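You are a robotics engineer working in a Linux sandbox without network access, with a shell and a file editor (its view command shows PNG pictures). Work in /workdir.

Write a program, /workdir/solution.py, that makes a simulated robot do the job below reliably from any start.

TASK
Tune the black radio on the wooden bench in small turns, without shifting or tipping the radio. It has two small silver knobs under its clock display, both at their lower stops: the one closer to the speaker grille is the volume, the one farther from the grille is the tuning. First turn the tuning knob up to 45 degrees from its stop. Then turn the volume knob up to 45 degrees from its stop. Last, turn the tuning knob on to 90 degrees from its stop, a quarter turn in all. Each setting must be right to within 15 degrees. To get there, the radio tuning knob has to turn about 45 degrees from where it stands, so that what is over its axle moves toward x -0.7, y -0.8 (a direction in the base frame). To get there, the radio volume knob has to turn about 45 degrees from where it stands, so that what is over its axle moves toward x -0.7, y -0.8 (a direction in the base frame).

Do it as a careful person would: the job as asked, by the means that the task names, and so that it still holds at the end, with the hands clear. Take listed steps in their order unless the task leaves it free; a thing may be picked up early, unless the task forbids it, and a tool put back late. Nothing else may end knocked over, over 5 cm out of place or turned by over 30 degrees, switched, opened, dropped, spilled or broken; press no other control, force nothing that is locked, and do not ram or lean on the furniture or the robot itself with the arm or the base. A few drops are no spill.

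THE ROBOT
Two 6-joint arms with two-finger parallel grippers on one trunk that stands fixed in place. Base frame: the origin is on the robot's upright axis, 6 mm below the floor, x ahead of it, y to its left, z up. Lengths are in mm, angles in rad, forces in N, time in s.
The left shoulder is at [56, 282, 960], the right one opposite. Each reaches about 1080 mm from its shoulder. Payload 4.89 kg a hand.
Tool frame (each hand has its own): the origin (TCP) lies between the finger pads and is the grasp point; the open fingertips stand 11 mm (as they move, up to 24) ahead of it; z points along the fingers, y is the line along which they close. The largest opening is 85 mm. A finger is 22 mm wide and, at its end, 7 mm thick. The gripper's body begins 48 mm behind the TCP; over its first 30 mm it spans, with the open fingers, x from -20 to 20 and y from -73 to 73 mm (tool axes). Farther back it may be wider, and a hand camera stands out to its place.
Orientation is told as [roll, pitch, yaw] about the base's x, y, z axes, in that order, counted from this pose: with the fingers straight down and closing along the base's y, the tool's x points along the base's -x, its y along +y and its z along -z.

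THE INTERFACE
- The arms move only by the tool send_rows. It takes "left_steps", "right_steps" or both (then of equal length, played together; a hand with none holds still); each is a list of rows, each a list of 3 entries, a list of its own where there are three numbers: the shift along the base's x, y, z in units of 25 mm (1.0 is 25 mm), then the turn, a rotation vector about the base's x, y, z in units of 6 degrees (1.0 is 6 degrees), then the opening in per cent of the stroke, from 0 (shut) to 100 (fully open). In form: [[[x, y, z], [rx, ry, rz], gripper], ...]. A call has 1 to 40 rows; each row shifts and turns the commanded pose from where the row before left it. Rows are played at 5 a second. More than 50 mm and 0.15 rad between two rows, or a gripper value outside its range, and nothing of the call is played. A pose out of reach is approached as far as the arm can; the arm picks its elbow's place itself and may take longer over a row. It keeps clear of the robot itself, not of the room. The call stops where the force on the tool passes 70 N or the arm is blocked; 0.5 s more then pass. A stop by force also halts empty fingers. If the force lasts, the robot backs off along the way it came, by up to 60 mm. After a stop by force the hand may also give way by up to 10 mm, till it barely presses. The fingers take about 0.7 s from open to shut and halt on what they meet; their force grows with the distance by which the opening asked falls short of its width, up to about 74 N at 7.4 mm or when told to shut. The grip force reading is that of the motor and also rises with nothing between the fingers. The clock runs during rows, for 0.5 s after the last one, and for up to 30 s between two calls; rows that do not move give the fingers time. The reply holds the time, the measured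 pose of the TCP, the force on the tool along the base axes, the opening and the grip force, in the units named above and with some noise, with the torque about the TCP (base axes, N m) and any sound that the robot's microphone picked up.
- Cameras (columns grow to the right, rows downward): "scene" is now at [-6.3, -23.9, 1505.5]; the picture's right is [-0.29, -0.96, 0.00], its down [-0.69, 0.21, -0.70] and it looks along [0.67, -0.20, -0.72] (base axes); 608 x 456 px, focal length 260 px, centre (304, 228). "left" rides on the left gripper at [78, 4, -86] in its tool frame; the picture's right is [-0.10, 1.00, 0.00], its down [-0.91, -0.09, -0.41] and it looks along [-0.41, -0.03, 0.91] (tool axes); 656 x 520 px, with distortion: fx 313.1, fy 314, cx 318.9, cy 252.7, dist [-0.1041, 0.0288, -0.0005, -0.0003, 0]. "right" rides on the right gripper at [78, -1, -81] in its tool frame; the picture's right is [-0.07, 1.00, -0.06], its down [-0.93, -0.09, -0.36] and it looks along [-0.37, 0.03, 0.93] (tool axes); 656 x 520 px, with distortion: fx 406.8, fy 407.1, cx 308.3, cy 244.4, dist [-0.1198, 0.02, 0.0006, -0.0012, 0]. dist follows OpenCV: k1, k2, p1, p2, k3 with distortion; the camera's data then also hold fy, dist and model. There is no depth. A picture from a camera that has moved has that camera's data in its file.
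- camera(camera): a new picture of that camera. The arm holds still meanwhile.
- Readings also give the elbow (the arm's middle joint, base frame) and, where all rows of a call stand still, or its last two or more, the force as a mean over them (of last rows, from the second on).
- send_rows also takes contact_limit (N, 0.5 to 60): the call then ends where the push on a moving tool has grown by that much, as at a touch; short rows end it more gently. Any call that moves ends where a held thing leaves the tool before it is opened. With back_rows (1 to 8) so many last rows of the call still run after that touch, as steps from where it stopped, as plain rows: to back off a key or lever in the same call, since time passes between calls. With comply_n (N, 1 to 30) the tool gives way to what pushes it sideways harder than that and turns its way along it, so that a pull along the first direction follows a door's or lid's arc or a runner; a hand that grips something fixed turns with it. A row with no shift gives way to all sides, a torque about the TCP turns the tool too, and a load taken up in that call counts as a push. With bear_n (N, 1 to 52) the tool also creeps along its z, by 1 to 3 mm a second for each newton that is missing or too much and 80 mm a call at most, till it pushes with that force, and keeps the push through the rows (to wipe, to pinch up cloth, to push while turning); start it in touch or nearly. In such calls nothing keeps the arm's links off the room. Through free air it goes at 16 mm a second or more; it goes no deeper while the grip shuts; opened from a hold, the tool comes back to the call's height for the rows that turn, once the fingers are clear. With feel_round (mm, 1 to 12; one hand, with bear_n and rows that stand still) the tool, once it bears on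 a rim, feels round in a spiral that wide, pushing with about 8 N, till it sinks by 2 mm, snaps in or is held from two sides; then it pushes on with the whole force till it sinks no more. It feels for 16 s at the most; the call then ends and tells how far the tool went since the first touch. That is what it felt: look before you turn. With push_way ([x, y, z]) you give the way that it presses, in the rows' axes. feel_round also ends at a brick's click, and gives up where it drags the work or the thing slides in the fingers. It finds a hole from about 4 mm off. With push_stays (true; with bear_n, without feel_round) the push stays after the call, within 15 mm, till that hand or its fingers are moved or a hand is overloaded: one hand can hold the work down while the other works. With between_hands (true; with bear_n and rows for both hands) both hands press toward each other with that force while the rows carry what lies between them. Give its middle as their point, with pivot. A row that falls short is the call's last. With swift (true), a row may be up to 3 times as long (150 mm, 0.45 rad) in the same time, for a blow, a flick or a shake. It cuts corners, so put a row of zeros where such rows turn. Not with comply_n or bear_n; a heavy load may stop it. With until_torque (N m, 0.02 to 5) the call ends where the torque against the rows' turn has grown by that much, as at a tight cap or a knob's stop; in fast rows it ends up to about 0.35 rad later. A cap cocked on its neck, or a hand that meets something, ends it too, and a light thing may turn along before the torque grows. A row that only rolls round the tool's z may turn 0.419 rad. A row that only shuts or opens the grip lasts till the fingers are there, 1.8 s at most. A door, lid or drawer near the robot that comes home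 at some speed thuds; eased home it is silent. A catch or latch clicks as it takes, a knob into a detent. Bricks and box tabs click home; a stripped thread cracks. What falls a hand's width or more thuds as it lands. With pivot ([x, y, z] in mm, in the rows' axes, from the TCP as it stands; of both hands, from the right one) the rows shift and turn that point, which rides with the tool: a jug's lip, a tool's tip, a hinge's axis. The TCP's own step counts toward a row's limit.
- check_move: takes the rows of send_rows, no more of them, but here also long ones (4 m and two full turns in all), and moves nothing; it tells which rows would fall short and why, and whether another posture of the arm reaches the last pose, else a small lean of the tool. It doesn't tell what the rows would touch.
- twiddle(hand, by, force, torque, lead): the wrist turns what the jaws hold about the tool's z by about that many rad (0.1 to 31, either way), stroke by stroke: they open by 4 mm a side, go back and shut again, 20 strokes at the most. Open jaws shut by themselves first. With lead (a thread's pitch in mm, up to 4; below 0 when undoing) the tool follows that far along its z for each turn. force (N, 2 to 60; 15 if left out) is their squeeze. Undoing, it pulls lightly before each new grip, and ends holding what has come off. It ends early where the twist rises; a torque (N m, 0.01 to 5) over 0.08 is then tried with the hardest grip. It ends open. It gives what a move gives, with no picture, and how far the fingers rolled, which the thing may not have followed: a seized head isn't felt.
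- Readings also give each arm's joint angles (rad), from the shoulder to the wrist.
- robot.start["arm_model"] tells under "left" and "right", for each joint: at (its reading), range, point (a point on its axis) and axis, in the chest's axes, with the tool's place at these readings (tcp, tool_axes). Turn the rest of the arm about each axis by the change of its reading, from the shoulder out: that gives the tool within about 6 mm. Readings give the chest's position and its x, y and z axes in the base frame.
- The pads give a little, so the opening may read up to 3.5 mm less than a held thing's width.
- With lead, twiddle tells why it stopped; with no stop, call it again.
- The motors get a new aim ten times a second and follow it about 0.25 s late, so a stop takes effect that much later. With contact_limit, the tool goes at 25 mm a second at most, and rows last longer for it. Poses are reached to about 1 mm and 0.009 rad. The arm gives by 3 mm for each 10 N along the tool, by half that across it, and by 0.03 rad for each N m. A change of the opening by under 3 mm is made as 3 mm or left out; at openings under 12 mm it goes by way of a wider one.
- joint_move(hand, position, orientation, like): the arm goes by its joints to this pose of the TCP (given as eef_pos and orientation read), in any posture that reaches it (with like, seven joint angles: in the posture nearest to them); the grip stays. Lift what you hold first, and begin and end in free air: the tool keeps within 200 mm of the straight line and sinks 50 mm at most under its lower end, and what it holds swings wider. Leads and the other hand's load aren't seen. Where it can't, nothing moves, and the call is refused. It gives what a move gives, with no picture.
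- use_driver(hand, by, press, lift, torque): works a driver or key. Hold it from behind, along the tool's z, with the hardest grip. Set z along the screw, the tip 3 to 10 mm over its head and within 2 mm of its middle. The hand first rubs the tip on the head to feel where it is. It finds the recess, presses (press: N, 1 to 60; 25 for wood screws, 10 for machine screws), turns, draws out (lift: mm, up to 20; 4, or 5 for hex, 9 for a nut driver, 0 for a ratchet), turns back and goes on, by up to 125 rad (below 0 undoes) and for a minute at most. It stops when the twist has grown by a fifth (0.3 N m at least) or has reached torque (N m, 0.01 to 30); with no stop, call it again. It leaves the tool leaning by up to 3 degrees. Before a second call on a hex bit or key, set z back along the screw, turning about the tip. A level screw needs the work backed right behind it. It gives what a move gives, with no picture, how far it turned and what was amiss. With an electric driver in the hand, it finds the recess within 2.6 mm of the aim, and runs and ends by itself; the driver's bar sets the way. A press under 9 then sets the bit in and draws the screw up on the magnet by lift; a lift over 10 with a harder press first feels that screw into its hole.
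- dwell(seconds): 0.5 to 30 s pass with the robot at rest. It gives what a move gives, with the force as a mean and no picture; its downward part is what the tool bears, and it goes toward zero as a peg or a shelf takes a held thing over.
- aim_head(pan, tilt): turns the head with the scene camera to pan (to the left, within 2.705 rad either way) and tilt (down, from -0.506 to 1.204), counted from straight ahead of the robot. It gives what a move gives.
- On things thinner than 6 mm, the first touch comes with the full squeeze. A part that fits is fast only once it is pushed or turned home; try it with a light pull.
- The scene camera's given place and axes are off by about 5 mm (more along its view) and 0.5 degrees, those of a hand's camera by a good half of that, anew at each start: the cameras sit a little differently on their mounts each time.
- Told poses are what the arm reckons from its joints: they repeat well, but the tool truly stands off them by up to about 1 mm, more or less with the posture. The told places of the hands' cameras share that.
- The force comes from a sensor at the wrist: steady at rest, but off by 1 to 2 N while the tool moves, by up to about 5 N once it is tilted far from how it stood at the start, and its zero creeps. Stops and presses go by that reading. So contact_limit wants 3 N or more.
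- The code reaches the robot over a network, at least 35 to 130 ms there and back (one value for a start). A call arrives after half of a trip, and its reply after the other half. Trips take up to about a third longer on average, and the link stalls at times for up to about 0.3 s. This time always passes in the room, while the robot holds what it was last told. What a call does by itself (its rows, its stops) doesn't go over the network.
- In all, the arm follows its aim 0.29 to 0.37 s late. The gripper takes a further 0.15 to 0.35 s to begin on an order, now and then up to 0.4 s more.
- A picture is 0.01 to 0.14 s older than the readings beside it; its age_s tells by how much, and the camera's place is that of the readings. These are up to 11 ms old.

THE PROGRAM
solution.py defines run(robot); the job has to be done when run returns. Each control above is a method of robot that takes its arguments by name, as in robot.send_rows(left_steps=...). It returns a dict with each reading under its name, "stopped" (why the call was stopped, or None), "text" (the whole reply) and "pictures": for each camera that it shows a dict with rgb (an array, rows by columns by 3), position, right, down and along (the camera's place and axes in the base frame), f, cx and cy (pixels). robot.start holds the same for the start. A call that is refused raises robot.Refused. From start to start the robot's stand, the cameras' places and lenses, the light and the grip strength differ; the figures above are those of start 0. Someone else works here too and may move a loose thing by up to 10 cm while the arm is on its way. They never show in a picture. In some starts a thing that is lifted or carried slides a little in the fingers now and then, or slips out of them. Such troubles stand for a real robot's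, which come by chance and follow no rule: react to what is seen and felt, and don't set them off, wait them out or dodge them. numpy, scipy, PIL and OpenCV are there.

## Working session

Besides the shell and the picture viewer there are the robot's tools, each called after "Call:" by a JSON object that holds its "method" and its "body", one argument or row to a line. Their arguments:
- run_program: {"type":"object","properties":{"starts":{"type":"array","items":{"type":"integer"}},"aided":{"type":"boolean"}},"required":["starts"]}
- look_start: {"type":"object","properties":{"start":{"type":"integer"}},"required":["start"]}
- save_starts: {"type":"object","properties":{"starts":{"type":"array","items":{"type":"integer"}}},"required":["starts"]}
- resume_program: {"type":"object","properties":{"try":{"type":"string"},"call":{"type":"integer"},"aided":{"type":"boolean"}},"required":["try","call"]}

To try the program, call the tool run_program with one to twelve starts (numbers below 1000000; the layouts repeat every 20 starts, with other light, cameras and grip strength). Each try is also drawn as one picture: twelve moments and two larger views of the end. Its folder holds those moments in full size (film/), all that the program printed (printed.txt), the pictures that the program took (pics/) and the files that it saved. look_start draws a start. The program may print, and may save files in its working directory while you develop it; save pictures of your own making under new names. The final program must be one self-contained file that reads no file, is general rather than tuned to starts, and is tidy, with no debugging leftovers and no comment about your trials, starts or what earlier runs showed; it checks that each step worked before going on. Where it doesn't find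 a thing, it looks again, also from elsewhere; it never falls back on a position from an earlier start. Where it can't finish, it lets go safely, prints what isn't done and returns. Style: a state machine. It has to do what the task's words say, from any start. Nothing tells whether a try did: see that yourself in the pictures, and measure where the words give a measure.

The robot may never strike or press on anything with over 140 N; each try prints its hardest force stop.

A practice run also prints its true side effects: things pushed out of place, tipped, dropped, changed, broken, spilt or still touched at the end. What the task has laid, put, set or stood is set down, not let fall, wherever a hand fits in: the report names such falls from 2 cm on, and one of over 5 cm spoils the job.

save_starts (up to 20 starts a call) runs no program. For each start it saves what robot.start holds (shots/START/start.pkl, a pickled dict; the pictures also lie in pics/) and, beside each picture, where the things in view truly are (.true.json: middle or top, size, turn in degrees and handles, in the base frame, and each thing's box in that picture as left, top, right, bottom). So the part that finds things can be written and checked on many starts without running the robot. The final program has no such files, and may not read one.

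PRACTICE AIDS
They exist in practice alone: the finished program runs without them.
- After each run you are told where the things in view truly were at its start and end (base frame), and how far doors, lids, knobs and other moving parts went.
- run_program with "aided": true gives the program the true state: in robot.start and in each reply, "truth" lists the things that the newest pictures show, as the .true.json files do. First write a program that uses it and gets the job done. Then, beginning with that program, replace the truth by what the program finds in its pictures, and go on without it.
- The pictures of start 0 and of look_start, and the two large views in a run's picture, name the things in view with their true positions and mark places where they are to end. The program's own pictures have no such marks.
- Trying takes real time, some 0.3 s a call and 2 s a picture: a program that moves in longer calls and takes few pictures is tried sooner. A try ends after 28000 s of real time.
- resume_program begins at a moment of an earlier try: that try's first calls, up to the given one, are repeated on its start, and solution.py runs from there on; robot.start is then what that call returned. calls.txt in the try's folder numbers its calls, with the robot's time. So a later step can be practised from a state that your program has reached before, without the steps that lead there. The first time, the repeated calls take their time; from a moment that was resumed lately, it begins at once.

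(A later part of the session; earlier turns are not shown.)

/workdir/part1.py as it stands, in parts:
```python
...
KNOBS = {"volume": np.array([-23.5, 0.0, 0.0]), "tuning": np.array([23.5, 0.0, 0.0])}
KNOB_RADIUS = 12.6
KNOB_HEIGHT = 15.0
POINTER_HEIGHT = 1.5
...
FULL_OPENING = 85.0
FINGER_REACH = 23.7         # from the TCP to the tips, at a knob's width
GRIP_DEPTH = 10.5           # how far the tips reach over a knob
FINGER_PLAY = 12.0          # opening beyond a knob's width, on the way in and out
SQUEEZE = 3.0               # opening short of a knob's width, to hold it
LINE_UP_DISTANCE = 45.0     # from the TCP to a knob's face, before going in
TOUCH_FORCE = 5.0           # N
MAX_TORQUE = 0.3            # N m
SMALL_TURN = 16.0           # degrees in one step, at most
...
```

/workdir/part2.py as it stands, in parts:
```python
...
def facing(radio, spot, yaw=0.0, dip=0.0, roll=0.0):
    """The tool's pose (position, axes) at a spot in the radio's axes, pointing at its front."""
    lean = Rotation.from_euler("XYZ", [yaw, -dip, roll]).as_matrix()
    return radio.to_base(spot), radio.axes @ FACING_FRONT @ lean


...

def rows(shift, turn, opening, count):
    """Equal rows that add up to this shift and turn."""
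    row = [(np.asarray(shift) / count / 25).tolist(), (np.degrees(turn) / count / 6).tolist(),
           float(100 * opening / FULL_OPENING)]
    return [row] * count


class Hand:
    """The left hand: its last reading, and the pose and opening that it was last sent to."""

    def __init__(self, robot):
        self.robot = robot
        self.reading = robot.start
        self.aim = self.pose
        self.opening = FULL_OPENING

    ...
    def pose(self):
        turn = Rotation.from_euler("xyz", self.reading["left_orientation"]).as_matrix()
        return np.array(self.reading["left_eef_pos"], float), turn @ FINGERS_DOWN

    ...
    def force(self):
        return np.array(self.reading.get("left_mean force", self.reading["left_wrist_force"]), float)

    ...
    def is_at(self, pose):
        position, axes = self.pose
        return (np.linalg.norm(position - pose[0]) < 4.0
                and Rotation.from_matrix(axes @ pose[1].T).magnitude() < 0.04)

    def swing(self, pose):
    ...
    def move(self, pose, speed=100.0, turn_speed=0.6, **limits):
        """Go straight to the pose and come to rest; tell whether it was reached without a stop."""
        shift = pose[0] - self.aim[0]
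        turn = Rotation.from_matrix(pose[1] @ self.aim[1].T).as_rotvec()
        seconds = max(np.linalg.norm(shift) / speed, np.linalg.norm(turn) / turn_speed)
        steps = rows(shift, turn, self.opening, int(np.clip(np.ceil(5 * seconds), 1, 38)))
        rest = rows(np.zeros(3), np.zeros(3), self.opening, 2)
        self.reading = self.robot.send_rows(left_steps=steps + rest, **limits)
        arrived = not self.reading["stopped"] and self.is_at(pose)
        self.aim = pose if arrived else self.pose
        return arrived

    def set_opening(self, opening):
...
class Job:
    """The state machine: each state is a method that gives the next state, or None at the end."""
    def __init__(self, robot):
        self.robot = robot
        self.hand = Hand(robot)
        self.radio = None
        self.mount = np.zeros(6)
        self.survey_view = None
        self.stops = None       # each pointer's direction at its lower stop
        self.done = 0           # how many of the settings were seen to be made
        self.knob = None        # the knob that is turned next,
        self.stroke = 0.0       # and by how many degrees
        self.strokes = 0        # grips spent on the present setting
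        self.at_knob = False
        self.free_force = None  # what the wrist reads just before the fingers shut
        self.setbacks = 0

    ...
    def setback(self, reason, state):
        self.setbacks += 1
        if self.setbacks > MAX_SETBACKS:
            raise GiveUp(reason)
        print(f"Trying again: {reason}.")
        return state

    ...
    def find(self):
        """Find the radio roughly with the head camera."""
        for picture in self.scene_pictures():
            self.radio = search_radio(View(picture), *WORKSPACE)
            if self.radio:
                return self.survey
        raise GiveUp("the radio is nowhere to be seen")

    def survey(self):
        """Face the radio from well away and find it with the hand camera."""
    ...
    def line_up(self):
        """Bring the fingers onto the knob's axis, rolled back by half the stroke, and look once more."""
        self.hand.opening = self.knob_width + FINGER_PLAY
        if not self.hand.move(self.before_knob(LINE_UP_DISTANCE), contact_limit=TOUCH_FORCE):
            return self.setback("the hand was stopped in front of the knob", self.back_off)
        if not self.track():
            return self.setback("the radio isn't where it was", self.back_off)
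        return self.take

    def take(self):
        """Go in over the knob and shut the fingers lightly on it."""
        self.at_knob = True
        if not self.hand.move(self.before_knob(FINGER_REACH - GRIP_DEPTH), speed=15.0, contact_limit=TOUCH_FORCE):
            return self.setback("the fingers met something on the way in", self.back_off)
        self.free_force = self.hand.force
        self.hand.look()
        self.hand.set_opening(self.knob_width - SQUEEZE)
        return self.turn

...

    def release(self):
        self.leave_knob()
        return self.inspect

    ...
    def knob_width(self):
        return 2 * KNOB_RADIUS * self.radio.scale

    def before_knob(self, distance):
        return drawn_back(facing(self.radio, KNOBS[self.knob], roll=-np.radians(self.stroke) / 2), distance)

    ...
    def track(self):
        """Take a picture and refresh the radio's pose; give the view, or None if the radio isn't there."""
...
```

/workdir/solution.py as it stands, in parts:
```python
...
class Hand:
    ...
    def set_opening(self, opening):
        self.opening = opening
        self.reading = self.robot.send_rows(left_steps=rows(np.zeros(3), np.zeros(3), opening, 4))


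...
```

Call:
{"method": "run_program", "body": {
  "starts": [0,14]
}}

```text
start 0: the program ran to its end; ended at 88 s after 50 calls; force stops 0; side effects: none; picture: runs/005_start0/film.png
truly, at the start (base frame, mm): radio tuning knob middle [853.0, -40.0, 942.0], turned to 0.0 degrees (shut 0.0, open 270.0); radio volume knob middle [884.0, -4.0, 942.0], turned to 0.0 degrees (shut 0.0, open 270.0); rust off can middle [823.0, -193.0, 983.0], turned 107.0 degrees; paste brush middle [803.0, -388.0, 892.0], turned -118.0 degrees; radio middle [956.0, 1.0, 982.0], turned -131.0 degrees
truly, at the end (base frame, mm): radio tuning knob middle [854.0, -38.0, 942.0], turned to 89.3 degrees (shut 0.0, open 270.0); radio volume knob middle [885.0, -3.0, 942.0], turned to 45.4 degrees (shut 0.0, open 270.0); radio middle [958.0, 2.0, 982.0], turned -131.0 degrees; rust off can middle [823.0, -193.0, 983.0], turned 107.0 degrees; contact can middle [994.0, -130.0, 983.0], turned 143.0 degrees; paste brush middle [803.0, -388.0, 892.0], turned -118.0 degrees
truly, parts that move: radio tuning knob turns from 0 (shut) to 270 (open) degrees: 0 at the start, 0 to 89.3 on the way, 89.3 at the end; radio volume knob turns from 0 (shut) to 270 (open) degrees: 0 at the start, 0 to 45.4 on the way, 45.4 at the end
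 -6.8] w 27.2 42.4 
  open37.2 t 39.1 err [-0.1 -1.3  0.2] [-4.2  6.9  4.1] F [ 1.3 -2.5  3.6] T [-40.3 -13.6  -7.6] w 37.5 0.1 
  leave_knob t 41.4 err [-0.2 -0.7  0.6] [-3.2  7.2  3. ] F [ 1.7 -2.3  4.3] T [-43.  -20.1  -7.2] w 37.5 0.1 
  inspect t 43.7 err [ 0.1 -0.9  0.7] [-2.4  3.2 -2.1] F [ 2.6 -1.3  4.1] T [-24.9 -33.9  -8.5] w 37.5 0.1 
The tuning knob stands at 48 degrees.
  line_up t 46.6 err [ 0.6 -0.3  0.4] [-3.   1.7  1.9] F [ 3.2 -0.6  3.9] T [ -9.8 -47.  -11. ] w 37.5 0.0 
  take t 49.9 err [ 0.9 -0.9  0.2] [-1.9  2.2  1.9] F [ 3.2 -0.5  3.8] T [-15.1 -47.4  -8.3] w 37.5 0.1 
  open22.2 t 51.8 err [ 0.8 -0.6  0.4] [-1.9  2.2  1.9] F [3.  0.5 2.2] T [-24.3 -40.6 -10.3] w 27.2 42.9 
  turn t 53.9 err [ 0.5 -0.8  0.4] [-2.7  3.7  0.2] F [2.6 0.2 1. ] T [-17.1 -46.3  -6.5] w 27.2 42.2 
  turn t 55.9 err [ 0.4 -1.   0.3] [-2.6  1.9 -0.1] F [ 2.3 -1.9  3.4] T [  9.6 -26.8  -9. ] w 27.2 42.7 
  turn t 58.0 err [ 0.1 -1.   0.2] [-3.3  7.2 -4. ] F [ 1.8 -2.5  3.9] T [-84.2 -28.9  -9.6] w 27.2 42.5 
  open37.2 t 59.9 err [ 0.  -1.3  0.9] [-5.9  3.8  3.1] F [ 1.6 -2.3  3.6] T [-42.3 -18.2  -8. ] w 37.5 0.2 
  leave_knob t 62.1 err [ 0.  -0.9  0.6] [-5.9  3.8  3.1] F [ 1.8 -2.7  4.2] T [-45.4 -23.1  -9.1] w 37.5 0.1 
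  inspect t 64.4 err [-0.2 -1.4  0.3] [-2.7  4.8  0.4] F [ 2.4 -1.9  4.1] T [-34.  -33.1  -8. ] w 37.5 0.1 
The volume knob stands at 48 degrees.
  line_up t 67.3 err [ 0.4 -1.3  0.6] [-6.2 -0.4  1.4] F [ 3.3 -1.2  3.6] T [-22.3 -47.3  -7.8] w 37.5 0.1 
  take t 70.7 err [ 0.4 -1.9  0.8] [-4.5  0.3  1.5] F [ 3.4 -0.8  3.6] T [-18.7 -50.7 -11.8] w 37.5 0.1 
  open22.2 t 72.8 err [ 0.6 -1.   1.1] [-3.7  1.7  3.5] F [2.9 1.2 2.8] T [-58.4 -45.5 -10.9] w 27.2 41.8 
  turn t 74.8 err [ 0.3 -1.2  1. ] [-3.4  0.7  1.3] F [ 2.8 -1.3  3.7] T [-19.7 -35.7  -6.5] w 27.2 42.6 
  turn t 76.9 err [-0.  -1.3  0.9] [-3.3  4.1  0.7] F [ 2.2 -2.2  3.8] T [-83.8 -33.4  -8.3] w 27.2 43.4 
  turn t 78.9 err [-0.4 -1.3  0.9] [-2.8  3.9 -0.5] F [ 1.9 -2.9  3.7] T [-88.5 -31.   -5. ] w 27.2 42.9 
  open37.2 t 80.8 err [-0.3 -1.7  1.2] [-2.8  3.9 -0.5] F [ 1.8 -2.7  3.4] T [-48.5 -24.9  -9.7] w 37.5 0.0 
  leave_knob t 83.0 err [-0.5 -1.7  1.1] [-2.8  3.9 -0.5] F [ 1.8 -2.4  4.5] T [-40.2 -20.4  -7.3] w 37.5 0.0 
  inspect t 85.4 err [ 0.2 -1.9  0.9] [-1.4  3.1 -2.2] F [ 2.5 -1.6  4. ] T [-32.9 -31.8  -9.4] w 37.5 0.1 
The tuning knob stands at 91 degrees.
  withdraw t 88.1 err [-0.4 -1.   0.7] [ 0.6  3.2 -2.1] F [ 2.6 -1.6  3.9] T [-32.9 -38.2  -8.3] w 37.5 0.1

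start 14: the program ran to its end; ended at 90 s after 50 calls; force stops 0; side effects: none; picture: runs/005_start14/film.png
truly, at the start (base frame, mm): radio tuning knob middle [861.0, -59.0, 944.0], turned to 0.0 degrees (shut 0.0, open 270.0); radio volume knob middle [895.0, -27.0, 944.0], turned to 0.0 degrees (shut 0.0, open 270.0); bath fluid bottle middle [689.0, -220.0, 971.0], turned -59.0 degrees; paste brush middle [810.0, -359.0, 895.0], turned -95.0 degrees
truly, at the end (base frame, mm): radio tuning knob middle [855.0, -65.0, 944.0], turned to 90.1 degrees (shut 0.0, open 270.0); radio volume knob middle [889.0, -32.0, 944.0], turned to 45.6 degrees (shut 0.0, open 270.0); bath fluid bottle middle [689.0, -220.0, 971.0], turned -59.0 degrees; radio middle [962.0, -33.0, 985.0], turned -136.0 degrees; paste tin middle [1056.0, -128.0, 949.0], turned 127.0 degrees; primer can middle [937.0, -243.0, 989.0], turned 143.0 degrees; paste brush middle [810.0, -359.0, 895.0], turned -95.0 degrees
truly, parts that move: radio tuning knob turns from 0 (shut) to 270 (open) degrees: 0 at the start, 0 to 90.1 on the way, 90.1 at the end; radio volume knob turns from 0 (shut) to 270 (open) degrees: 0 at the start, 0 to 45.6 on the way, 45.6 at the end
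 38.2 err [-0.3  1.7  0.1] [ 2.5  1.1 -4.9] F [ 0.6  2.  -0.1] T [66.4 -6.6  3.1] w 27.3 24.3 
  open37.3 t 40.1 err [-0.4  1.5  0.1] [-3.9  3.7 -4.9] F [1.  3.7 0.9] T [ 50.6 -10.9   2.7] w 37.5 0.1 
  leave_knob t 42.4 err [-0.3  1.5 -0.2] [-3.9  3.7 -4.9] F [0.7 3.6 1.3] T [49.7  0.1  4.6] w 37.5 0.1 
  inspect t 44.8 err [-0.8  2.5  0.5] [-2.5  6.8 -0.3] F [-0.4  3.9  1.2] T [49.  12.6  3.8] w 37.5 0.0 
The tuning knob stands at 49 degrees.
  line_up t 47.7 err [-1.3  2.   0.8] [-1.3  2.9 -3.1] F [-1.8  3.3  1. ] T [44.6 30.8  2. ] w 37.5 0.0 
  take t 51.1 err [-2.   2.2  0.2] [-0.9  3.  -3.1] F [-2.   3.5  1. ] T [41.1 28.6  2.6] w 37.5 0.0 
  open22.3 t 53.5 err [-1.8  2.   0.1] [ 1.5  0.7 -3.1] F [-1.8  3.4  1. ] T [42.3 20.6  2.9] w 26.7 22.6 
  turn t 55.6 err [-1.7  1.8 -0.2] [-0.5  3.2 -1.9] F [-0.9  3.8  0.3] T [57.8  5.5  3.6] w 26.7 22.1 
  turn t 57.8 err [-1.   2.5  0.1] [ 1.7  4.  -5.2] F [-0.2  3.3  0.3] T [72.6  0.6  4.9] w 26.7 22.3 
  turn t 59.9 err [-0.2  2.3  0.1] [-1.4  0.7  0.1] F [1.  3.8 1. ] T [ 65.4 -11.9   3.3] w 26.7 22.0 
  open37.3 t 61.8 err [0.2 2.3 0.1] [-1.4  0.7  0.1] F [0.7 3.9 0.9] T [ 53.  -10.6   2.5] w 37.5 0.1 
  leave_knob t 64.1 err [0.1 2.3 0. ] [-1.4  0.7  0.1] F [1.1 3.8 1. ] T [ 49.9 -10.1   3.2] w 37.5 0.1 
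  inspect t 66.5 err [-0.4  1.9 -0. ] [-0.3  0.7 -6.8] F [-0.5  3.7  1.1] T [47.9 11.5  4.7] w 37.5 0.0 
The volume knob stands at 49 degrees.
  line_up t 69.5 err [-1.5  1.6 -0.1] [-4.  -0.3 -5. ] F [-1.7  3.3  0.9] T [42.6 25.9  2.4] w 37.5 0.1 
  take t 72.9 err [-1.1  1.9  0.6] [-0.9  0.9 -5. ] F [-1.7  3.3  1. ] T [43.5 26.3  2.4] w 37.5 0.0 
  open22.3 t 75.2 err [-1.4  2.2  0.8] [ 2.8  3.  -2. ] F [-1.5  3.   0.8] T [64.  17.2  2.1] w 27.3 27.4 
  turn t 77.0 err [-0.8  2.3  0.6] [ 1.3  0.6 -6.5] F [-0.8  3.5  0.9] T [49.8  4.8  1.4] w 27.3 27.7 
  turn t 79.0 err [-0.6  2.4  0.6] [ 1.1  0.2 -2.5] F [-0.1  4.   0.7] T [31.9 14.7  3.3] w 27.3 27.4 
  turn t 80.9 err [-0.   2.2  0.5] [ 0.6 -2.8 -2. ] F [0.9 3.8 0.8] T [62.2 -2.1  6. ] w 27.3 27.3 
  open37.3 t 82.8 err [-0.   2.2  0.5] [ 2.5 -3.5 -2. ] F [0.8 3.9 0.9] T [55.5 -5.6  3. ] w 37.5 0.1 
  leave_knob t 85.1 err [0.4 2.8 0.6] [ 2.5 -3.5 -2. ] F [1.1 3.9 1.1] T [ 55.9 -10.3   4.3] w 37.5 0.1 
  inspect t 87.5 err [-0.5  2.8  0.7] [-4.7  2.9 -3.8] F [-0.5  4.2  1.2] T [55.9 12.2  2.7] w 37.5 0.0 
The tuning knob stands at 94 degrees.
  withdraw t 90.3 err [-0.9  2.8  0.8] [-1.7  3.  -3.7] F [-0.4  4.   0.8] T [49.9 12.1  4. ] w 37.5 0.1
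```

```bash
cd /workdir; head -16 runs/005_start14/printed.txt; head -14 runs/005_start0/printed.txt; cat > sheet.py <<'E'
import sys,glob
from PIL import Image
fs=sorted(glob.glob(f'runs/{sys.argv[1]}/pics/*_left.png'));idx=[int(a) for a in sys.argv[2:]]
im=Image.new('RGB',(656*3,520*((len(idx)+2)//3)))
for i,j in enumerate(idx): im.paste(Image.open(fs[j]),(656*(i%3),520*(i//3)))
im.save('pics/e.png')
E
python3 sheet.py 005_start14 7 8 11 12 14 15
```

```text
  open85.0 t 6.0 err [0.3 0.1 0. ] [-1.  -1.9  0.7] F [-0.2  4.1  1.2] T [53.   4.1  2.7] w 85.3 0.0 
  calibrate t 9.2 err [-0.3  0.4  0.7] [0.2 4.2 1. ] F [0.2 3.  0.5] T [42.7  0.5  1.1] w 85.3 0.2 
  calibrate t 12.1 err [-0.2  0.9 -0.3] [ 2.5  0.3 -1.1] F [1.2 2.1 2.5] T [ 36.  -16.    6.9] w 85.3 0.1 
  calibrate t 16.1 err [-0.7  0.2 -0.7] [-0.2  4.2 -3.6] F [-2.   2.9 -0.8] T [44.  27.2 -1. ] w 85.3 0.0 
  calibrate t 18.8 err [-0.5  0.7 -0.6] [-2.1  5.5  1.7] F [-0.1  4.2  1.2] T [53.   6.8  3.4] w 85.3 0.0 
  inspect t 23.3 err [-0.3  1.  -0.8] [-3.2  4.7  0.9] F [-0.4  3.7  1. ] T [47.   8.3  3.4] w 85.3 0.1 
  line_up t 26.2 err [-0.7  1.5 -0.8] [-1.8  4.3 -0.1] F [-1.7  3.2  1. ] T [40.4 22.7  3.3] w 37.3 0.1 
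  take t 29.6 err [-1.4  1.1  0.2] [-0.5  4.9 -0.1] F [-1.9  3.3  0.8] T [42.8 29.8  3.6] w 37.3 0.1 
  open22.3 t 31.9 err [-1.7  0.9  0.1] [ 1.5  4.9 -0.1] F [-1.7  3.   0.5] T [59.  27.4  1.8] w 27.3 24.0 
  turn t 34.0 err [-1.5  1.1  0.1] [ 3.2  5.  -1.8] F [-0.8  3.6  0.9] T [22.5  5.1  2.3] w 27.3 24.2 
  turn t 36.1 err [-1.   0.9 -0.3] [ 1.6  4.5 -5.2] F [0.2 3.8 0.7] T [72.1 -3.5  3.4] w 27.3 24.7 
  turn t 38.2 err [-0.3  1.7  0.1] [ 2.5  1.1 -4.9] F [ 0.6  2.  -0.1] T [66.4 -6.6  3.1] w 27.3 24.3 
  open37.3 t 40.1 err [-0.4  1.5  0.1] [-3.9  3.7 -4.9] F [1.  3.7 0.9] T [ 50.6 -10.9   2.7] w 37.5 0.1 
  leave_knob t 42.4 err [-0.3  1.5 -0.2] [-3.9  3.7 -4.9] F [0.7 3.6 1.3] T [49.7  0.1  4.6] w 37.5 0.1 
  inspect t 44.8 err [-0.8  2.5  0.5] [-2.5  6.8 -0.3] F [-0.4  3.9  1.2] T [49.  12.6  3.8] w 37.5 0.0 
The tuning knob stands at 49 degrees.
  open85.0 t 6.0 err [0.3 0.3 0.1] [ 1. -0. -0.] F [ 2.8 -1.2  4.4] T [-22.1 -43.7  -9.4] w 85.2 0.1 
  calibrate t 8.9 err [ 0.8 -0.6  0.8] [-0.   2.2 -1.1] F [ 2.8 -1.1  0.8] T [-24.3 -42.   -5. ] w 85.2 0.0 
  calibrate t 11.7 err [-0.1 -0.4 -0.4] [-5.3  2.7 -0.7] F [ 0.3 -4.6  2.2] T [-68.3   0.9  -5.7] w 85.2 0.2 
  calibrate t 15.6 err [ 0.8 -0.5  0.2] [-2.   2.9  3.7] F [1.9 1.8 3.7] T [ 21.4 -34.1  -4.6] w 85.2 0.1 
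  calibrate t 18.1 err [-0.3 -0.7  0.3] [-0.6  8.4 -2.6] F [ 3.  -1.7  4. ] T [-30.8 -39.6 -10. ] w 85.2 0.0 
  inspect t 22.5 err [ 0.1 -0.7  0.5] [-1.5  8.3 -3. ] F [ 3.  -1.9  4. ] T [-33.8 -44.6  -8.7] w 85.2 0.1 
  line_up t 25.3 err [ 0.2 -1.4  0. ] [-1.8  1.4 -1.1] F [ 3.2 -0.9  3.7] T [-18.4 -46.8 -10.4] w 36.8 0.0 
  take t 28.7 err [ 0.5 -0.5  0.4] [-0.8  1.8 -1.1] F [ 3.1 -0.6  3.7] T [-13.  -46.8  -9.5] w 36.8 0.1 
  open22.2 t 30.8 err [ 0.6 -0.3 -0. ] [-3.7  1.5 -2.1] F [2.8 0.8 3.8] T [-54.3 -46.4 -10.1] w 27.2 43.3 
  turn t 32.9 err [ 0.6 -0.8  0.1] [-5.5  0.9 -1.9] F [2.5 0.5 1.1] T [-38.2 -38.6  -9.3] w 27.2 42.9 
  turn t 34.9 err [ 0.2 -1.   0. ] [-7.3  4.4 -1.2] F [ 2.6 -1.9  3.5] T [-81.3 -43.3  -6.2] w 27.2 43.0 
  turn t 37.0 err [-0.1 -1.3  0.2] [-4.2  6.9  4.1] F [ 1.4 -2.6  3.6] T [-87.  -23.9  -6.8] w 27.2 42.4 
  open37.2 t 39.1 err [-0.1 -1.3  0.2] [-4.2  6.9  4.1] F [ 1.3 -2.5  3.6] T [-40.3 -13.6  -7.6] w 37.5 0.1 
  leave_knob t 41.4 err [-0.2 -0.7  0.6] [-3.2  7.2  3. ] F [ 1.7 -2.3  4.3] T [-43.  -20.1  -7.2] w 37.5 0.1 
```

View /workdir/pics/e.png

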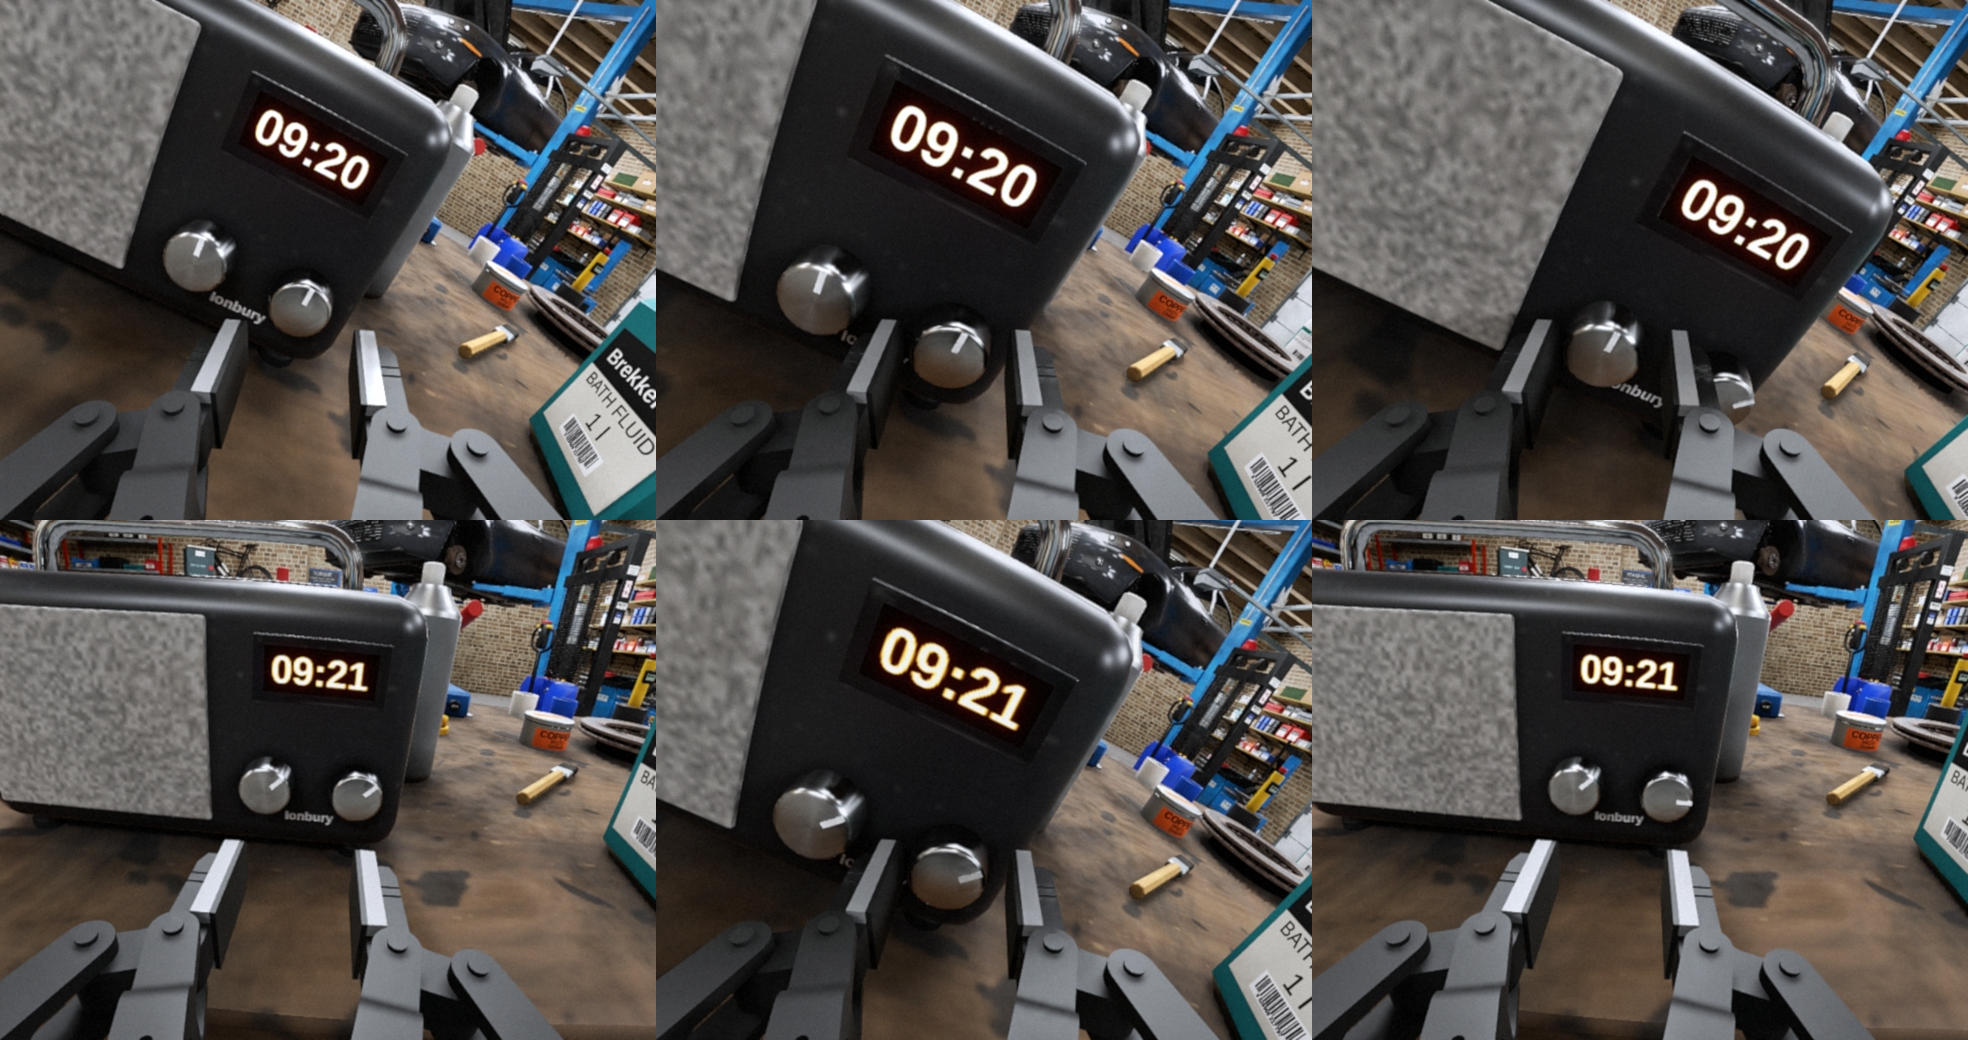

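```bash
cd /workdir; cat part1.py part2.py > solution.py; cat >> solution.py <<'E'
def run(robot):
    np.set_printoptions(precision=1,suppress=True,linewidth=200)
    j=Job(robot);j.find();j.survey();h=j.hand
    P=facing(j.radio,(0,0,100));h.move(P);E=[]
    def rec():
        p,A=h.pose;E.append(np.r_[(p-P[0])@P[1],Rotation.from_matrix(P[1].T@A).as_rotvec()*1000])
    def out(t):
        print(t);print(np.array(E).T[:3]);E.clear()
    z=np.zeros(3)
    def send(s,t,n,**k): h.reading=robot.send_rows(left_steps=rows(s,t,85,n),**k)
    for i in range(14): send(z,z,2);rec()
    out('zero')
    for i in range(5): h.reading=robot.dwell(seconds=10);rec()
    out('dwell')
    for i in range(10): send(P[1][:,2]*20,z,3);send(-P[1][:,2]*20,z,3);rec()
    out('plain')
    for i in range(10): send(P[1][:,2]*20,z,3,contact_limit=5);send(-P[1][:,2]*20,z,3,contact_limit=5);rec()
    out('limit')
    for i in range(10): send(P[1][:,1]*.3,z,1);rec()
    out('nudge .3')
E
```

```text
(no output)
```

Call:
{"method": "run_program", "body": {
  "starts": [14],
  "aided": true
}}

```text
start 14: the program ran to its end; ended at 144 s after 73 calls; force stops 0; side effects: none; picture: runs/006_start14/film.png
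truly, at the start (base frame, mm): radio tuning knob middle [861.0, -59.0, 944.0], turned to 0.0 degrees (shut 0.0, open 270.0); radio volume knob middle [895.0, -27.0, 944.0], turned to 0.0 degrees (shut 0.0, open 270.0); bath fluid bottle middle [689.0, -220.0, 971.0], turned -59.0 degrees; paste brush middle [810.0, -359.0, 895.0], turned -95.0 degrees
truly, at the end (base frame, mm): radio tuning knob middle [861.0, -59.0, 944.0], turned to 0.0 degrees (shut 0.0, open 270.0); radio volume knob middle [895.0, -27.0, 944.0], turned to 0.0 degrees (shut 0.0, open 270.0); radio middle [968.0, -30.0, 985.0], turned -138.0 degrees; bath fluid bottle middle [689.0, -220.0, 971.0], turned -59.0 degrees; paste tin middle [1056.0, -128.0, 949.0], turned 127.0 degrees; primer can middle [937.0, -243.0, 989.0], turned 143.0 degrees; paste brush middle [810.0, -359.0, 895.0], turned -95.0 degrees; brake pad middle [1151.0, -177.0, 897.0], turned -121.0 degrees; brake pad middle [1038.0, -300.0, 897.0], turned -90.0 degrees
truly, parts that move: radio tuning knob turns from 0 (shut) to 270 (open) degrees: 0 at the start, 0 to 0 on the way, 0 at the end; radio volume knob turns from 0 (shut) to 270 (open) degrees: 0 at the start, 0 to 0 on the way, 0 at the end
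zero
[[0.2 0.2 0.2 0.2 0.2 0.2 0.2 0.2 0.2 0.2 0.2 0.2 0.2 0.2]
 [0.5 0.6 0.7 0.6 0.5 0.6 0.6 0.7 0.7 0.5 0.5 0.6 0.7 0.5]
 [0.6 0.7 0.6 0.7 0.6 0.7 0.7 0.6 0.6 0.6 0.6 0.7 0.6 0.6]]
dwell
[[0.2 0.2 0.2 0.2 0.2]
 [0.7 0.6 0.6 0.7 0.5]
 [0.6 0.7 0.7 0.6 0.6]]
plain
[[-0.1  0.5 -0.2  0.6  0.2  0.3 -0.3  0.2 -0.   0.7]
 [ 0.   0.1  0.4  0.2  0.3 -0.1  0.1  0.6 -0.1  0.3]
 [-0.2 -0.3 -0.3 -0.3 -0.2 -0.  -0.1  0.1 -0.3  0.4]]
limit
[[ 0.1  0.3  0.2  0.3  0.5 -0.   0.3  0.2  0.3  0.4]
 [ 0.4  0.1  0.1 -0.  -0.1 -0.1  0.2  0.3 -0.  -0.2]
 [ 0.1  0.1 -0.3  0.3 -0.4 -0.1 -0.4 -0.1  0.5  0. ]]
nudge .3
[[ 0.4  0.4  0.4  0.4  0.4  0.4  0.4  0.4  0.4  0.3]
 [ 0.   0.   1.5  1.3  1.3  1.3  2.5  2.5  2.5  2.9]
 [ 0.3  0.3 -0.1 -0.1 -0.1 -0.1  0.4  0.4  0.4 -0.3]]
```

```bash
cd /workdir; python3 - <<'E'
s=open('solution.py').read()
i=s.index("    for i in range(14): send(z,z,2)")
s=s[:i]+'''    def jig(): send(P[1][:,2]*5,z,1);send(-P[1][:,2]*5,z,1)
    for i in range(10): h.set_opening(30);h.set_opening(85);jig();rec()
    out('grip')
    for i in range(10): send(z,P[1][:,2]*.4,4);send(z,-P[1][:,2]*.4,4);rec()
    out('roll')
    for i in range(8): send(z,P[1][:,2]*.4,4,until_torque=.3);send(z,-P[1][:,2]*.4,4);rec()
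    out('rolltq')
    for i in range(8): send(P[1][:,1]*23.3,z,13);send(-P[1][:,1]*23.3,z,2);send(z,z,2);rec()
    out('uneven')
    for i in range(8): send(P[1]@[0,23,30],P[1][:,2]*-.4,4,contact_limit=5);send(-P[1]@[0,23,30],P[1][:,2]*.4,4);send(z,z,2);rec()
    out('limit+roll')
'''
open('solution.py','w').write(s)
E
```

```text
(no output)
```

Call:
{"method": "run_program", "body": {
  "starts": [14],
  "aided": true
}}

```text
start 14: the program ran to its end; ended at 211 s after 128 calls; force stops 0; side effects: none; picture: runs/007_start14/film.png
truly, at the start (base frame, mm): radio tuning knob middle [861.0, -59.0, 944.0], turned to 0.0 degrees (shut 0.0, open 270.0); radio volume knob middle [895.0, -27.0, 944.0], turned to 0.0 degrees (shut 0.0, open 270.0); bath fluid bottle middle [689.0, -220.0, 971.0], turned -59.0 degrees; paste brush middle [810.0, -359.0, 895.0], turned -95.0 degrees
truly, at the end (base frame, mm): radio tuning knob middle [861.0, -59.0, 944.0], turned to 0.0 degrees (shut 0.0, open 270.0); radio volume knob middle [895.0, -27.0, 944.0], turned to 0.0 degrees (shut 0.0, open 270.0); radio middle [968.0, -30.0, 985.0], turned -138.0 degrees; bath fluid bottle middle [689.0, -220.0, 971.0], turned -59.0 degrees; paste tin middle [1056.0, -128.0, 949.0], turned 127.0 degrees; primer can middle [937.0, -243.0, 989.0], turned 143.0 degrees; brake pad middle [1151.0, -177.0, 897.0], turned -121.0 degrees; paste brush middle [810.0, -359.0, 895.0], turned -95.0 degrees; brake pad middle [1038.0, -300.0, 897.0], turned -90.0 degrees
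truly, parts that move: radio tuning knob turns from 0 (shut) to 270 (open) degrees: 0 at the start, 0 to 0 on the way, 0 at the end; radio volume knob turns from 0 (shut) to 270 (open) degrees: 0 at the start, 0 to 0 on the way, 0 at the end
grip
[[ 0.2  0.2  0.5  0.5  0.4  0.3  0.4  0.5  0.3  0.3]
 [ 0.3  0.3  0.   0.3  0.3 -0.2  0.7  0.4  0.4  0.5]
 [-0.4 -0.4 -0.2 -0.6 -0.5 -0.3  0.3  0.2  0.3  0. ]]
roll
[[ 0.4  0.3  0.3  0.3  0.3  0.3  0.5  0.2  0.1  0.7]
 [ 0.4  0.4  0.3  0.3  0.3  0.1 -0.1 -0.2 -0.2 -0.2]
 [ 0.1 -0.1 -0.2 -0.4 -0.5 -0.6 -0.  -0.2 -0.4 -0.5]]
rolltq
[[ 0.7  0.5  0.4  0.2  0.3  0.2  0.6  0.1]
 [ 0.2  0.3  0.2  0.  -0.  -0.2 -0.3 -0.1]
 [ 0.1 -0.1 -0.2 -0.2 -0.2 -0.4 -0.4 -0.6]]
uneven
[[ 0.3  0.1  0.6  0.3  0.1  0.1  0.5  0.5]
 [-0.2 -0.3 -1.  -1.3 -1.6 -2.  -2.7 -2.3]
 [-0.1  0.5  0.   0.3  0.3  0.2  0.2  0.7]]
limit+roll
[[ 0.4  0.5  0.1  0.5  0.6  0.2  0.2  0.3]
 [-2.5 -2.4 -2.8 -2.8 -2.  -2.6 -2.2 -2.4]
 [ 0.4  0.9  0.6  0.4  0.5  0.9  0.2  0.3]]
```

```bash
cd /workdir; python3 - <<'E'
s=open('part2.py').read()
i=s.index("def rows(");j=s.index("class Hand")
s=s[:i]+'''def rows(shift, turn, opening, count):
    """Even rows that add up to this shift and turn, on the arm's grid of 0.1 mm."""
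    steps = np.diff(np.linspace(np.zeros(3), shift, count + 1).round(1), axis=0)
    return [[(step / 25).tolist(), (np.degrees(turn) / count / 6).tolist(), float(100 * opening / FULL_OPENING)]
            for step in steps]


def way(start, end):
    """The shift and the rotation vector that lead from one pose to another."""
    return end[0] - start[0], Rotation.from_matrix(end[1] @ start[1].T).as_rotvec()


'''+s[j:]
s=s.replace('''        position, axes = self.pose
        return (np.linalg.norm(position - pose[0]) < 4.0
                and Rotation.from_matrix(axes @ pose[1].T).magnitude() < 0.04)
''','''        shift, turn = way(self.pose, pose)
        return np.linalg.norm(shift) < 4.0 and np.linalg.norm(turn) < 0.04
''')
s=s.replace('''        shift = pose[0] - self.aim[0]
        turn = Rotation.from_matrix(pose[1] @ self.aim[1].T).as_rotvec()
''','''        shift, turn = way(self.aim, pose)
''')
s=s.replace('''        arrived = not self.reading["stopped"] and self.is_at(pose)
        self.aim = pose if arrived else self.pose
        return arrived
''','''        if self.reading["stopped"] or not self.is_at(pose):
            self.aim = self.pose
            return False
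        # The arm scatters around its aim; taking over a part of each miss removes only a lasting offset.
        shift, turn = way(pose, self.pose)
        self.aim = pose[0] + 0.3 * shift, Rotation.from_rotvec(0.3 * turn).as_matrix() @ pose[1]
        return True
''')
i=s.index("    def take(self)");j=s.index("    def release(self)")
s=s[:i]+'''    def reach(self):
        """Go in over the knob, and see that it lies midway between the fingers."""
        self.at_knob = True
        distance = FINGER_REACH - GRIP_DEPTH
        if not self.hand.move(self.before_knob(distance), speed=15.0, contact_limit=LIGHT_TOUCH_FORCE):
            return self.setback("the fingers met something on the way in", self.back_off)
        if not self.track():
            return self.setback("the radio isn't where it was", self.back_off)
        miss = way(self.hand.pose, self.before_knob(distance))[0] @ self.radio.axes
        if np.any(np.abs(miss) > MAX_GRIP_MISS):
            return self.setback("the fingers are off the knob's axis", self.release)
        return self.grip

    def grip(self):
        """Shut the fingers lightly, and feel that they hold the knob."""
        self.free_force = self.hand.force
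        self.hand.set_opening(self.knob_width - SQUEEZE)
        if abs(self.hand.width - self.knob_width) > 3.0 or self.hand.reading["left_grasp_force"] < 5.0:
            return self.setback("the fingers don't hold the knob", self.release)
        return self.turn

    def turn(self):
        """Roll the wrist through the stroke in small steps, as long as nothing resists."""
        self.strokes += 1
        count = int(np.ceil(abs(self.stroke) / SMALL_TURN))
        step = Rotation.from_euler("z", self.stroke / count, degrees=True).as_matrix()
        for _ in range(count):
            position, axes = self.hand.aim
            strained = np.linalg.norm(self.hand.force - self.free_force) > MAX_STRAIN
            if strained or not self.hand.move((position, axes @ step), turn_speed=0.3, until_torque=MAX_TORQUE):
                break
        return self.release

'''+s[j:]
s=s.replace("return self.take","return self.reach").replace("return 2 * KNOB_RADIUS * self.radio.scale","return KNOB_WIDTH * self.radio.scale")
s=s.replace("        self.done = 0 ","        self.angles = None      # each knob's angle from that stop, as last seen\n        self.done = 0 ")
s=s.replace('''    def release(self):
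''','''    def release(self):
        """Leave the knob, to see how far it has turned."""
''')
open('part2.py','w').write(s)
s=open('part1.py').read()
s=s.replace("KNOB_RADIUS = 12.6\n","KNOB_RADIUS = 12.6                      # of the bright face\nKNOB_WIDTH = 27.5\n")
s=s.replace("FINGER_PLAY = 12.0","FINGER_PLAY = 10.0").replace("SQUEEZE = 3.0","SQUEEZE = 5.0")
s=s.replace("TOUCH_FORCE = 5.0           # N\n","""MAX_GRIP_MISS = np.array([1.0, 1.2, 2.0])  # sideways, in height, in depth
TOUCH_FORCE = 5.0           # N that end a move near the radio
LIGHT_TOUCH_FORCE = 3.0     # N that end the move onto a knob
MAX_STRAIN = 8.0            # N on a held knob that end a turn
""").replace("MAX_TORQUE = 0.3            # N m","MAX_TORQUE = 0.3            # N m that end a turn")
open('part1.py','w').write(s)
E
cat > shim.py <<'E'


import sys
np.set_printoptions(precision=1,suppress=True,linewidth=170)
_log=open('dev.txt','w')
_mv,_so,_tr=Hand.move,Hand.set_opening,Job.track
def _rep(h,tag,pose):
    p,A=h.pose;r=h.reading
    print(' ',tag,'t',r['clock'],'err',(p-pose[0])@A,Rotation.from_matrix(pose[1].T@A).as_rotvec()*1000,'F',h.force@A,'T',np.array(r['left_torque'])@A*100,'w',h.width,r['left_grasp_force'],r['stopped'] or '',file=_log,flush=True)
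def mv(h,pose,*a,**k):
    o=_mv(h,pose,*a,**k);_rep(h,sys._getframe(1).f_code.co_name,pose);return o
def so(h,o):
    _so(h,o);_rep(h,'open%.1f'%o,h.aim)
def tr(j):
    if not hasattr(j,'r0'): j.r0=j.radio;print('CAL',j.radio,j.mount,file=_log)
    v=_tr(j);print('TRACK',sys._getframe(1).f_code.co_name,bool(v),(j.radio.origin-j.r0.origin)@j.r0.axes,round(np.degrees(j.radio.heading-j.r0.heading),2),file=_log,flush=True);return v
Hand.move,Hand.set_opening,Job.track=mv,so,tr
E
cat part1.py part2.py shim.py > solution.py
```

```text
(no output)
```

Call:
{"method": "run_program", "body": {
  "starts": [0,14,16,5]
}}

```text
start 0: the program ran to its end; ended at 101 s after 58 calls; force stops 0; side effects: none; picture: runs/008_start0/film.png
truly, at the start (base frame, mm): radio tuning knob middle [853.0, -40.0, 942.0], turned to 0.0 degrees (shut 0.0, open 270.0); radio volume knob middle [884.0, -4.0, 942.0], turned to 0.0 degrees (shut 0.0, open 270.0); rust off can middle [823.0, -193.0, 983.0], turned 107.0 degrees; paste brush middle [803.0, -388.0, 892.0], turned -118.0 degrees; radio middle [956.0, 1.0, 982.0], turned -131.0 degrees
truly, at the end (base frame, mm): radio tuning knob middle [852.0, -41.0, 942.0], turned to 90.1 degrees (shut 0.0, open 270.0); radio volume knob middle [883.0, -5.0, 942.0], turned to 45.0 degrees (shut 0.0, open 270.0); radio middle [956.0, 1.0, 982.0], turned -131.0 degrees; rust off can middle [823.0, -193.0, 983.0], turned 107.0 degrees; contact can middle [994.0, -130.0, 983.0], turned 143.0 degrees; paste brush middle [803.0, -388.0, 892.0], turned -118.0 degrees
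truly, parts that move: radio tuning knob turns from 0 (shut) to 270 (open) degrees: 0 at the start, 0 to 90.1 on the way, 90.1 at the end; radio volume knob turns from 0 (shut) to 270 (open) degrees: 0 at the start, 0 to 45 on the way, 45 at the end
The tuning knob stands at 48 degrees.
The volume knob stands at 48 degrees.
Trying again: the fingers are off the knob's axis.
The tuning knob stands at 94 degrees.

start 14: the program ran to its end; ended at 90 s after 50 calls; force stops 0; side effects: none; picture: runs/008_start14/film.png
truly, at the start (base frame, mm): radio tuning knob middle [861.0, -59.0, 944.0], turned to 0.0 degrees (shut 0.0, open 270.0); radio volume knob middle [895.0, -27.0, 944.0], turned to 0.0 degrees (shut 0.0, open 270.0); bath fluid bottle middle [689.0, -220.0, 971.0], turned -59.0 degrees; paste brush middle [810.0, -359.0, 895.0], turned -95.0 degrees
truly, at the end (base frame, mm): radio tuning knob middle [859.0, -59.0, 944.0], turned to 90.1 degrees (shut 0.0, open 270.0); radio volume knob middle [894.0, -28.0, 944.0], turned to 45.1 degrees (shut 0.0, open 270.0); bath fluid bottle middle [689.0, -220.0, 971.0], turned -59.0 degrees; radio middle [967.0, -30.0, 985.0], turned -137.0 degrees; paste tin middle [1056.0, -128.0, 949.0], turned 127.0 degrees; primer can middle [937.0, -243.0, 989.0], turned 143.0 degrees; paste brush middle [810.0, -359.0, 895.0], turned -95.0 degrees
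truly, parts that move: radio tuning knob turns from 0 (shut) to 270 (open) degrees: 0 at the start, 0 to 90.1 on the way, 90.1 at the end; radio volume knob turns from 0 (shut) to 270 (open) degrees: 0 at the start, 0 to 45.1 on the way, 45.1 at the end
The tuning knob stands at 48 degrees.
The volume knob stands at 48 degrees.
The tuning knob stands at 94 degrees.

start 16: the program ran to its end; ended at 92 s after 50 calls; force stops 0; side effects: none; picture: runs/008_start16/film.png
truly, at the start (base frame, mm): radio tuning knob middle [835.0, 49.0, 933.0], turned to 0.0 degrees (shut 0.0, open 270.0); radio volume knob middle [865.0, 85.0, 933.0], turned to 0.0 degrees (shut 0.0, open 270.0); oil filter box middle [814.0, -149.0, 932.0], turned -104.0 degrees; paste brush middle [827.0, -287.0, 884.0], turned -146.0 degrees; rust off can middle [963.0, 272.0, 972.0], turned -145.0 degrees; radio middle [938.0, 91.0, 973.0], turned -130.0 degrees; rust off can middle [959.0, -98.0, 972.0], turned -163.0 degrees
truly, at the end (base frame, mm): radio tuning knob middle [833.0, 48.0, 933.0], turned to 89.6 degrees (shut 0.0, open 270.0); radio volume knob middle [863.0, 84.0, 933.0], turned to 46.1 degrees (shut 0.0, open 270.0); radio middle [936.0, 91.0, 973.0], turned -130.0 degrees; rust off can middle [963.0, 272.0, 972.0], turned -145.0 degrees; oil filter box middle [814.0, -149.0, 932.0], turned -104.0 degrees; paste brush middle [827.0, -287.0, 884.0], turned -146.0 degrees; rust off can middle [959.0, -98.0, 972.0], turned -163.0 degrees
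truly, parts that move: radio tuning knob turns from 0 (shut) to 270 (open) degrees: 0 at the start, 0 to 89.6 on the way, 89.6 at the end; radio volume knob turns from 0 (shut) to 270 (open) degrees: 0 at the start, 0 to 46.1 on the way, 46.1 at the end
The tuning knob stands at 48 degrees.
The volume knob stands at 50 degrees.
The tuning knob stands at 92 degrees.

start 5: the program ran to its end; ended at 93 s after 50 calls; force stops 0; side effects: none; picture: runs/008_start5/film.png
truly, at the start (base frame, mm): radio tuning knob middle [892.0, -88.0, 928.0], turned to 0.0 degrees (shut 0.0, open 270.0); radio volume knob middle [926.0, -55.0, 928.0], turned to 0.0 degrees (shut 0.0, open 270.0); coil spring middle [720.0, -250.0, 1022.0], turned -61.0 degrees; paste brush middle [817.0, -400.0, 879.0], turned -93.0 degrees; combination spanner middle [462.0, -393.0, 734.0], turned -138.0 degrees; combination spanner middle [493.0, -425.0, 734.0], turned -136.0 degrees; combination spanner middle [435.0, -365.0, 733.0], turned -137.0 degrees; hand paste tin middle [914.0, -284.0, 927.0], turned -129.0 degrees; brake bench first drawer middle [594.0, -530.0, 751.0], slid to 109.5 (shut 0.0, open 568.0); brake disc middle [731.0, -660.0, 893.0], turned -145.0 degrees
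truly, at the end (base frame, mm): radio tuning knob middle [891.0, -87.0, 928.0], turned to 89.8 degrees (shut 0.0, open 270.0); radio volume knob middle [925.0, -55.0, 928.0], turned to 46.0 degrees (shut 0.0, open 270.0); coil spring middle [720.0, -250.0, 1022.0], turned -61.0 degrees; radio middle [998.0, -56.0, 968.0], turned -136.0 degrees; paste brush middle [817.0, -400.0, 879.0], turned -93.0 degrees; combination spanner middle [462.0, -393.0, 734.0], turned -138.0 degrees; combination spanner middle [493.0, -425.0, 734.0], turned -136.0 degrees; combination spanner middle [435.0, -365.0, 733.0], turned -137.0 degrees; hand paste tin middle [914.0, -284.0, 927.0], turned -129.0 degrees; brake bench first drawer middle [594.0, -530.0, 751.0], slid to 109.5 (shut 0.0, open 568.0); brake disc middle [731.0, -660.0, 893.0], turned -145.0 degrees
truly, parts that move: radio tuning knob turns from 0 (shut) to 270 (open) degrees: 0 at the start, 0 to 89.8 on the way, 89.8 at the end; radio volume knob turns from 0 (shut) to 270 (open) degrees: 0 at the start, 0 to 46 on the way, 46 at the end; brake bench first drawer slides from 0 (shut) to 568 (open) mm: 109.5 at the start, 109.5 to 109.5 on the way, 109.5 at the end
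The tuning knob stands at 47 degrees.
The volume knob stands at 50 degrees.
The tuning knob stands at 92 degrees.
```

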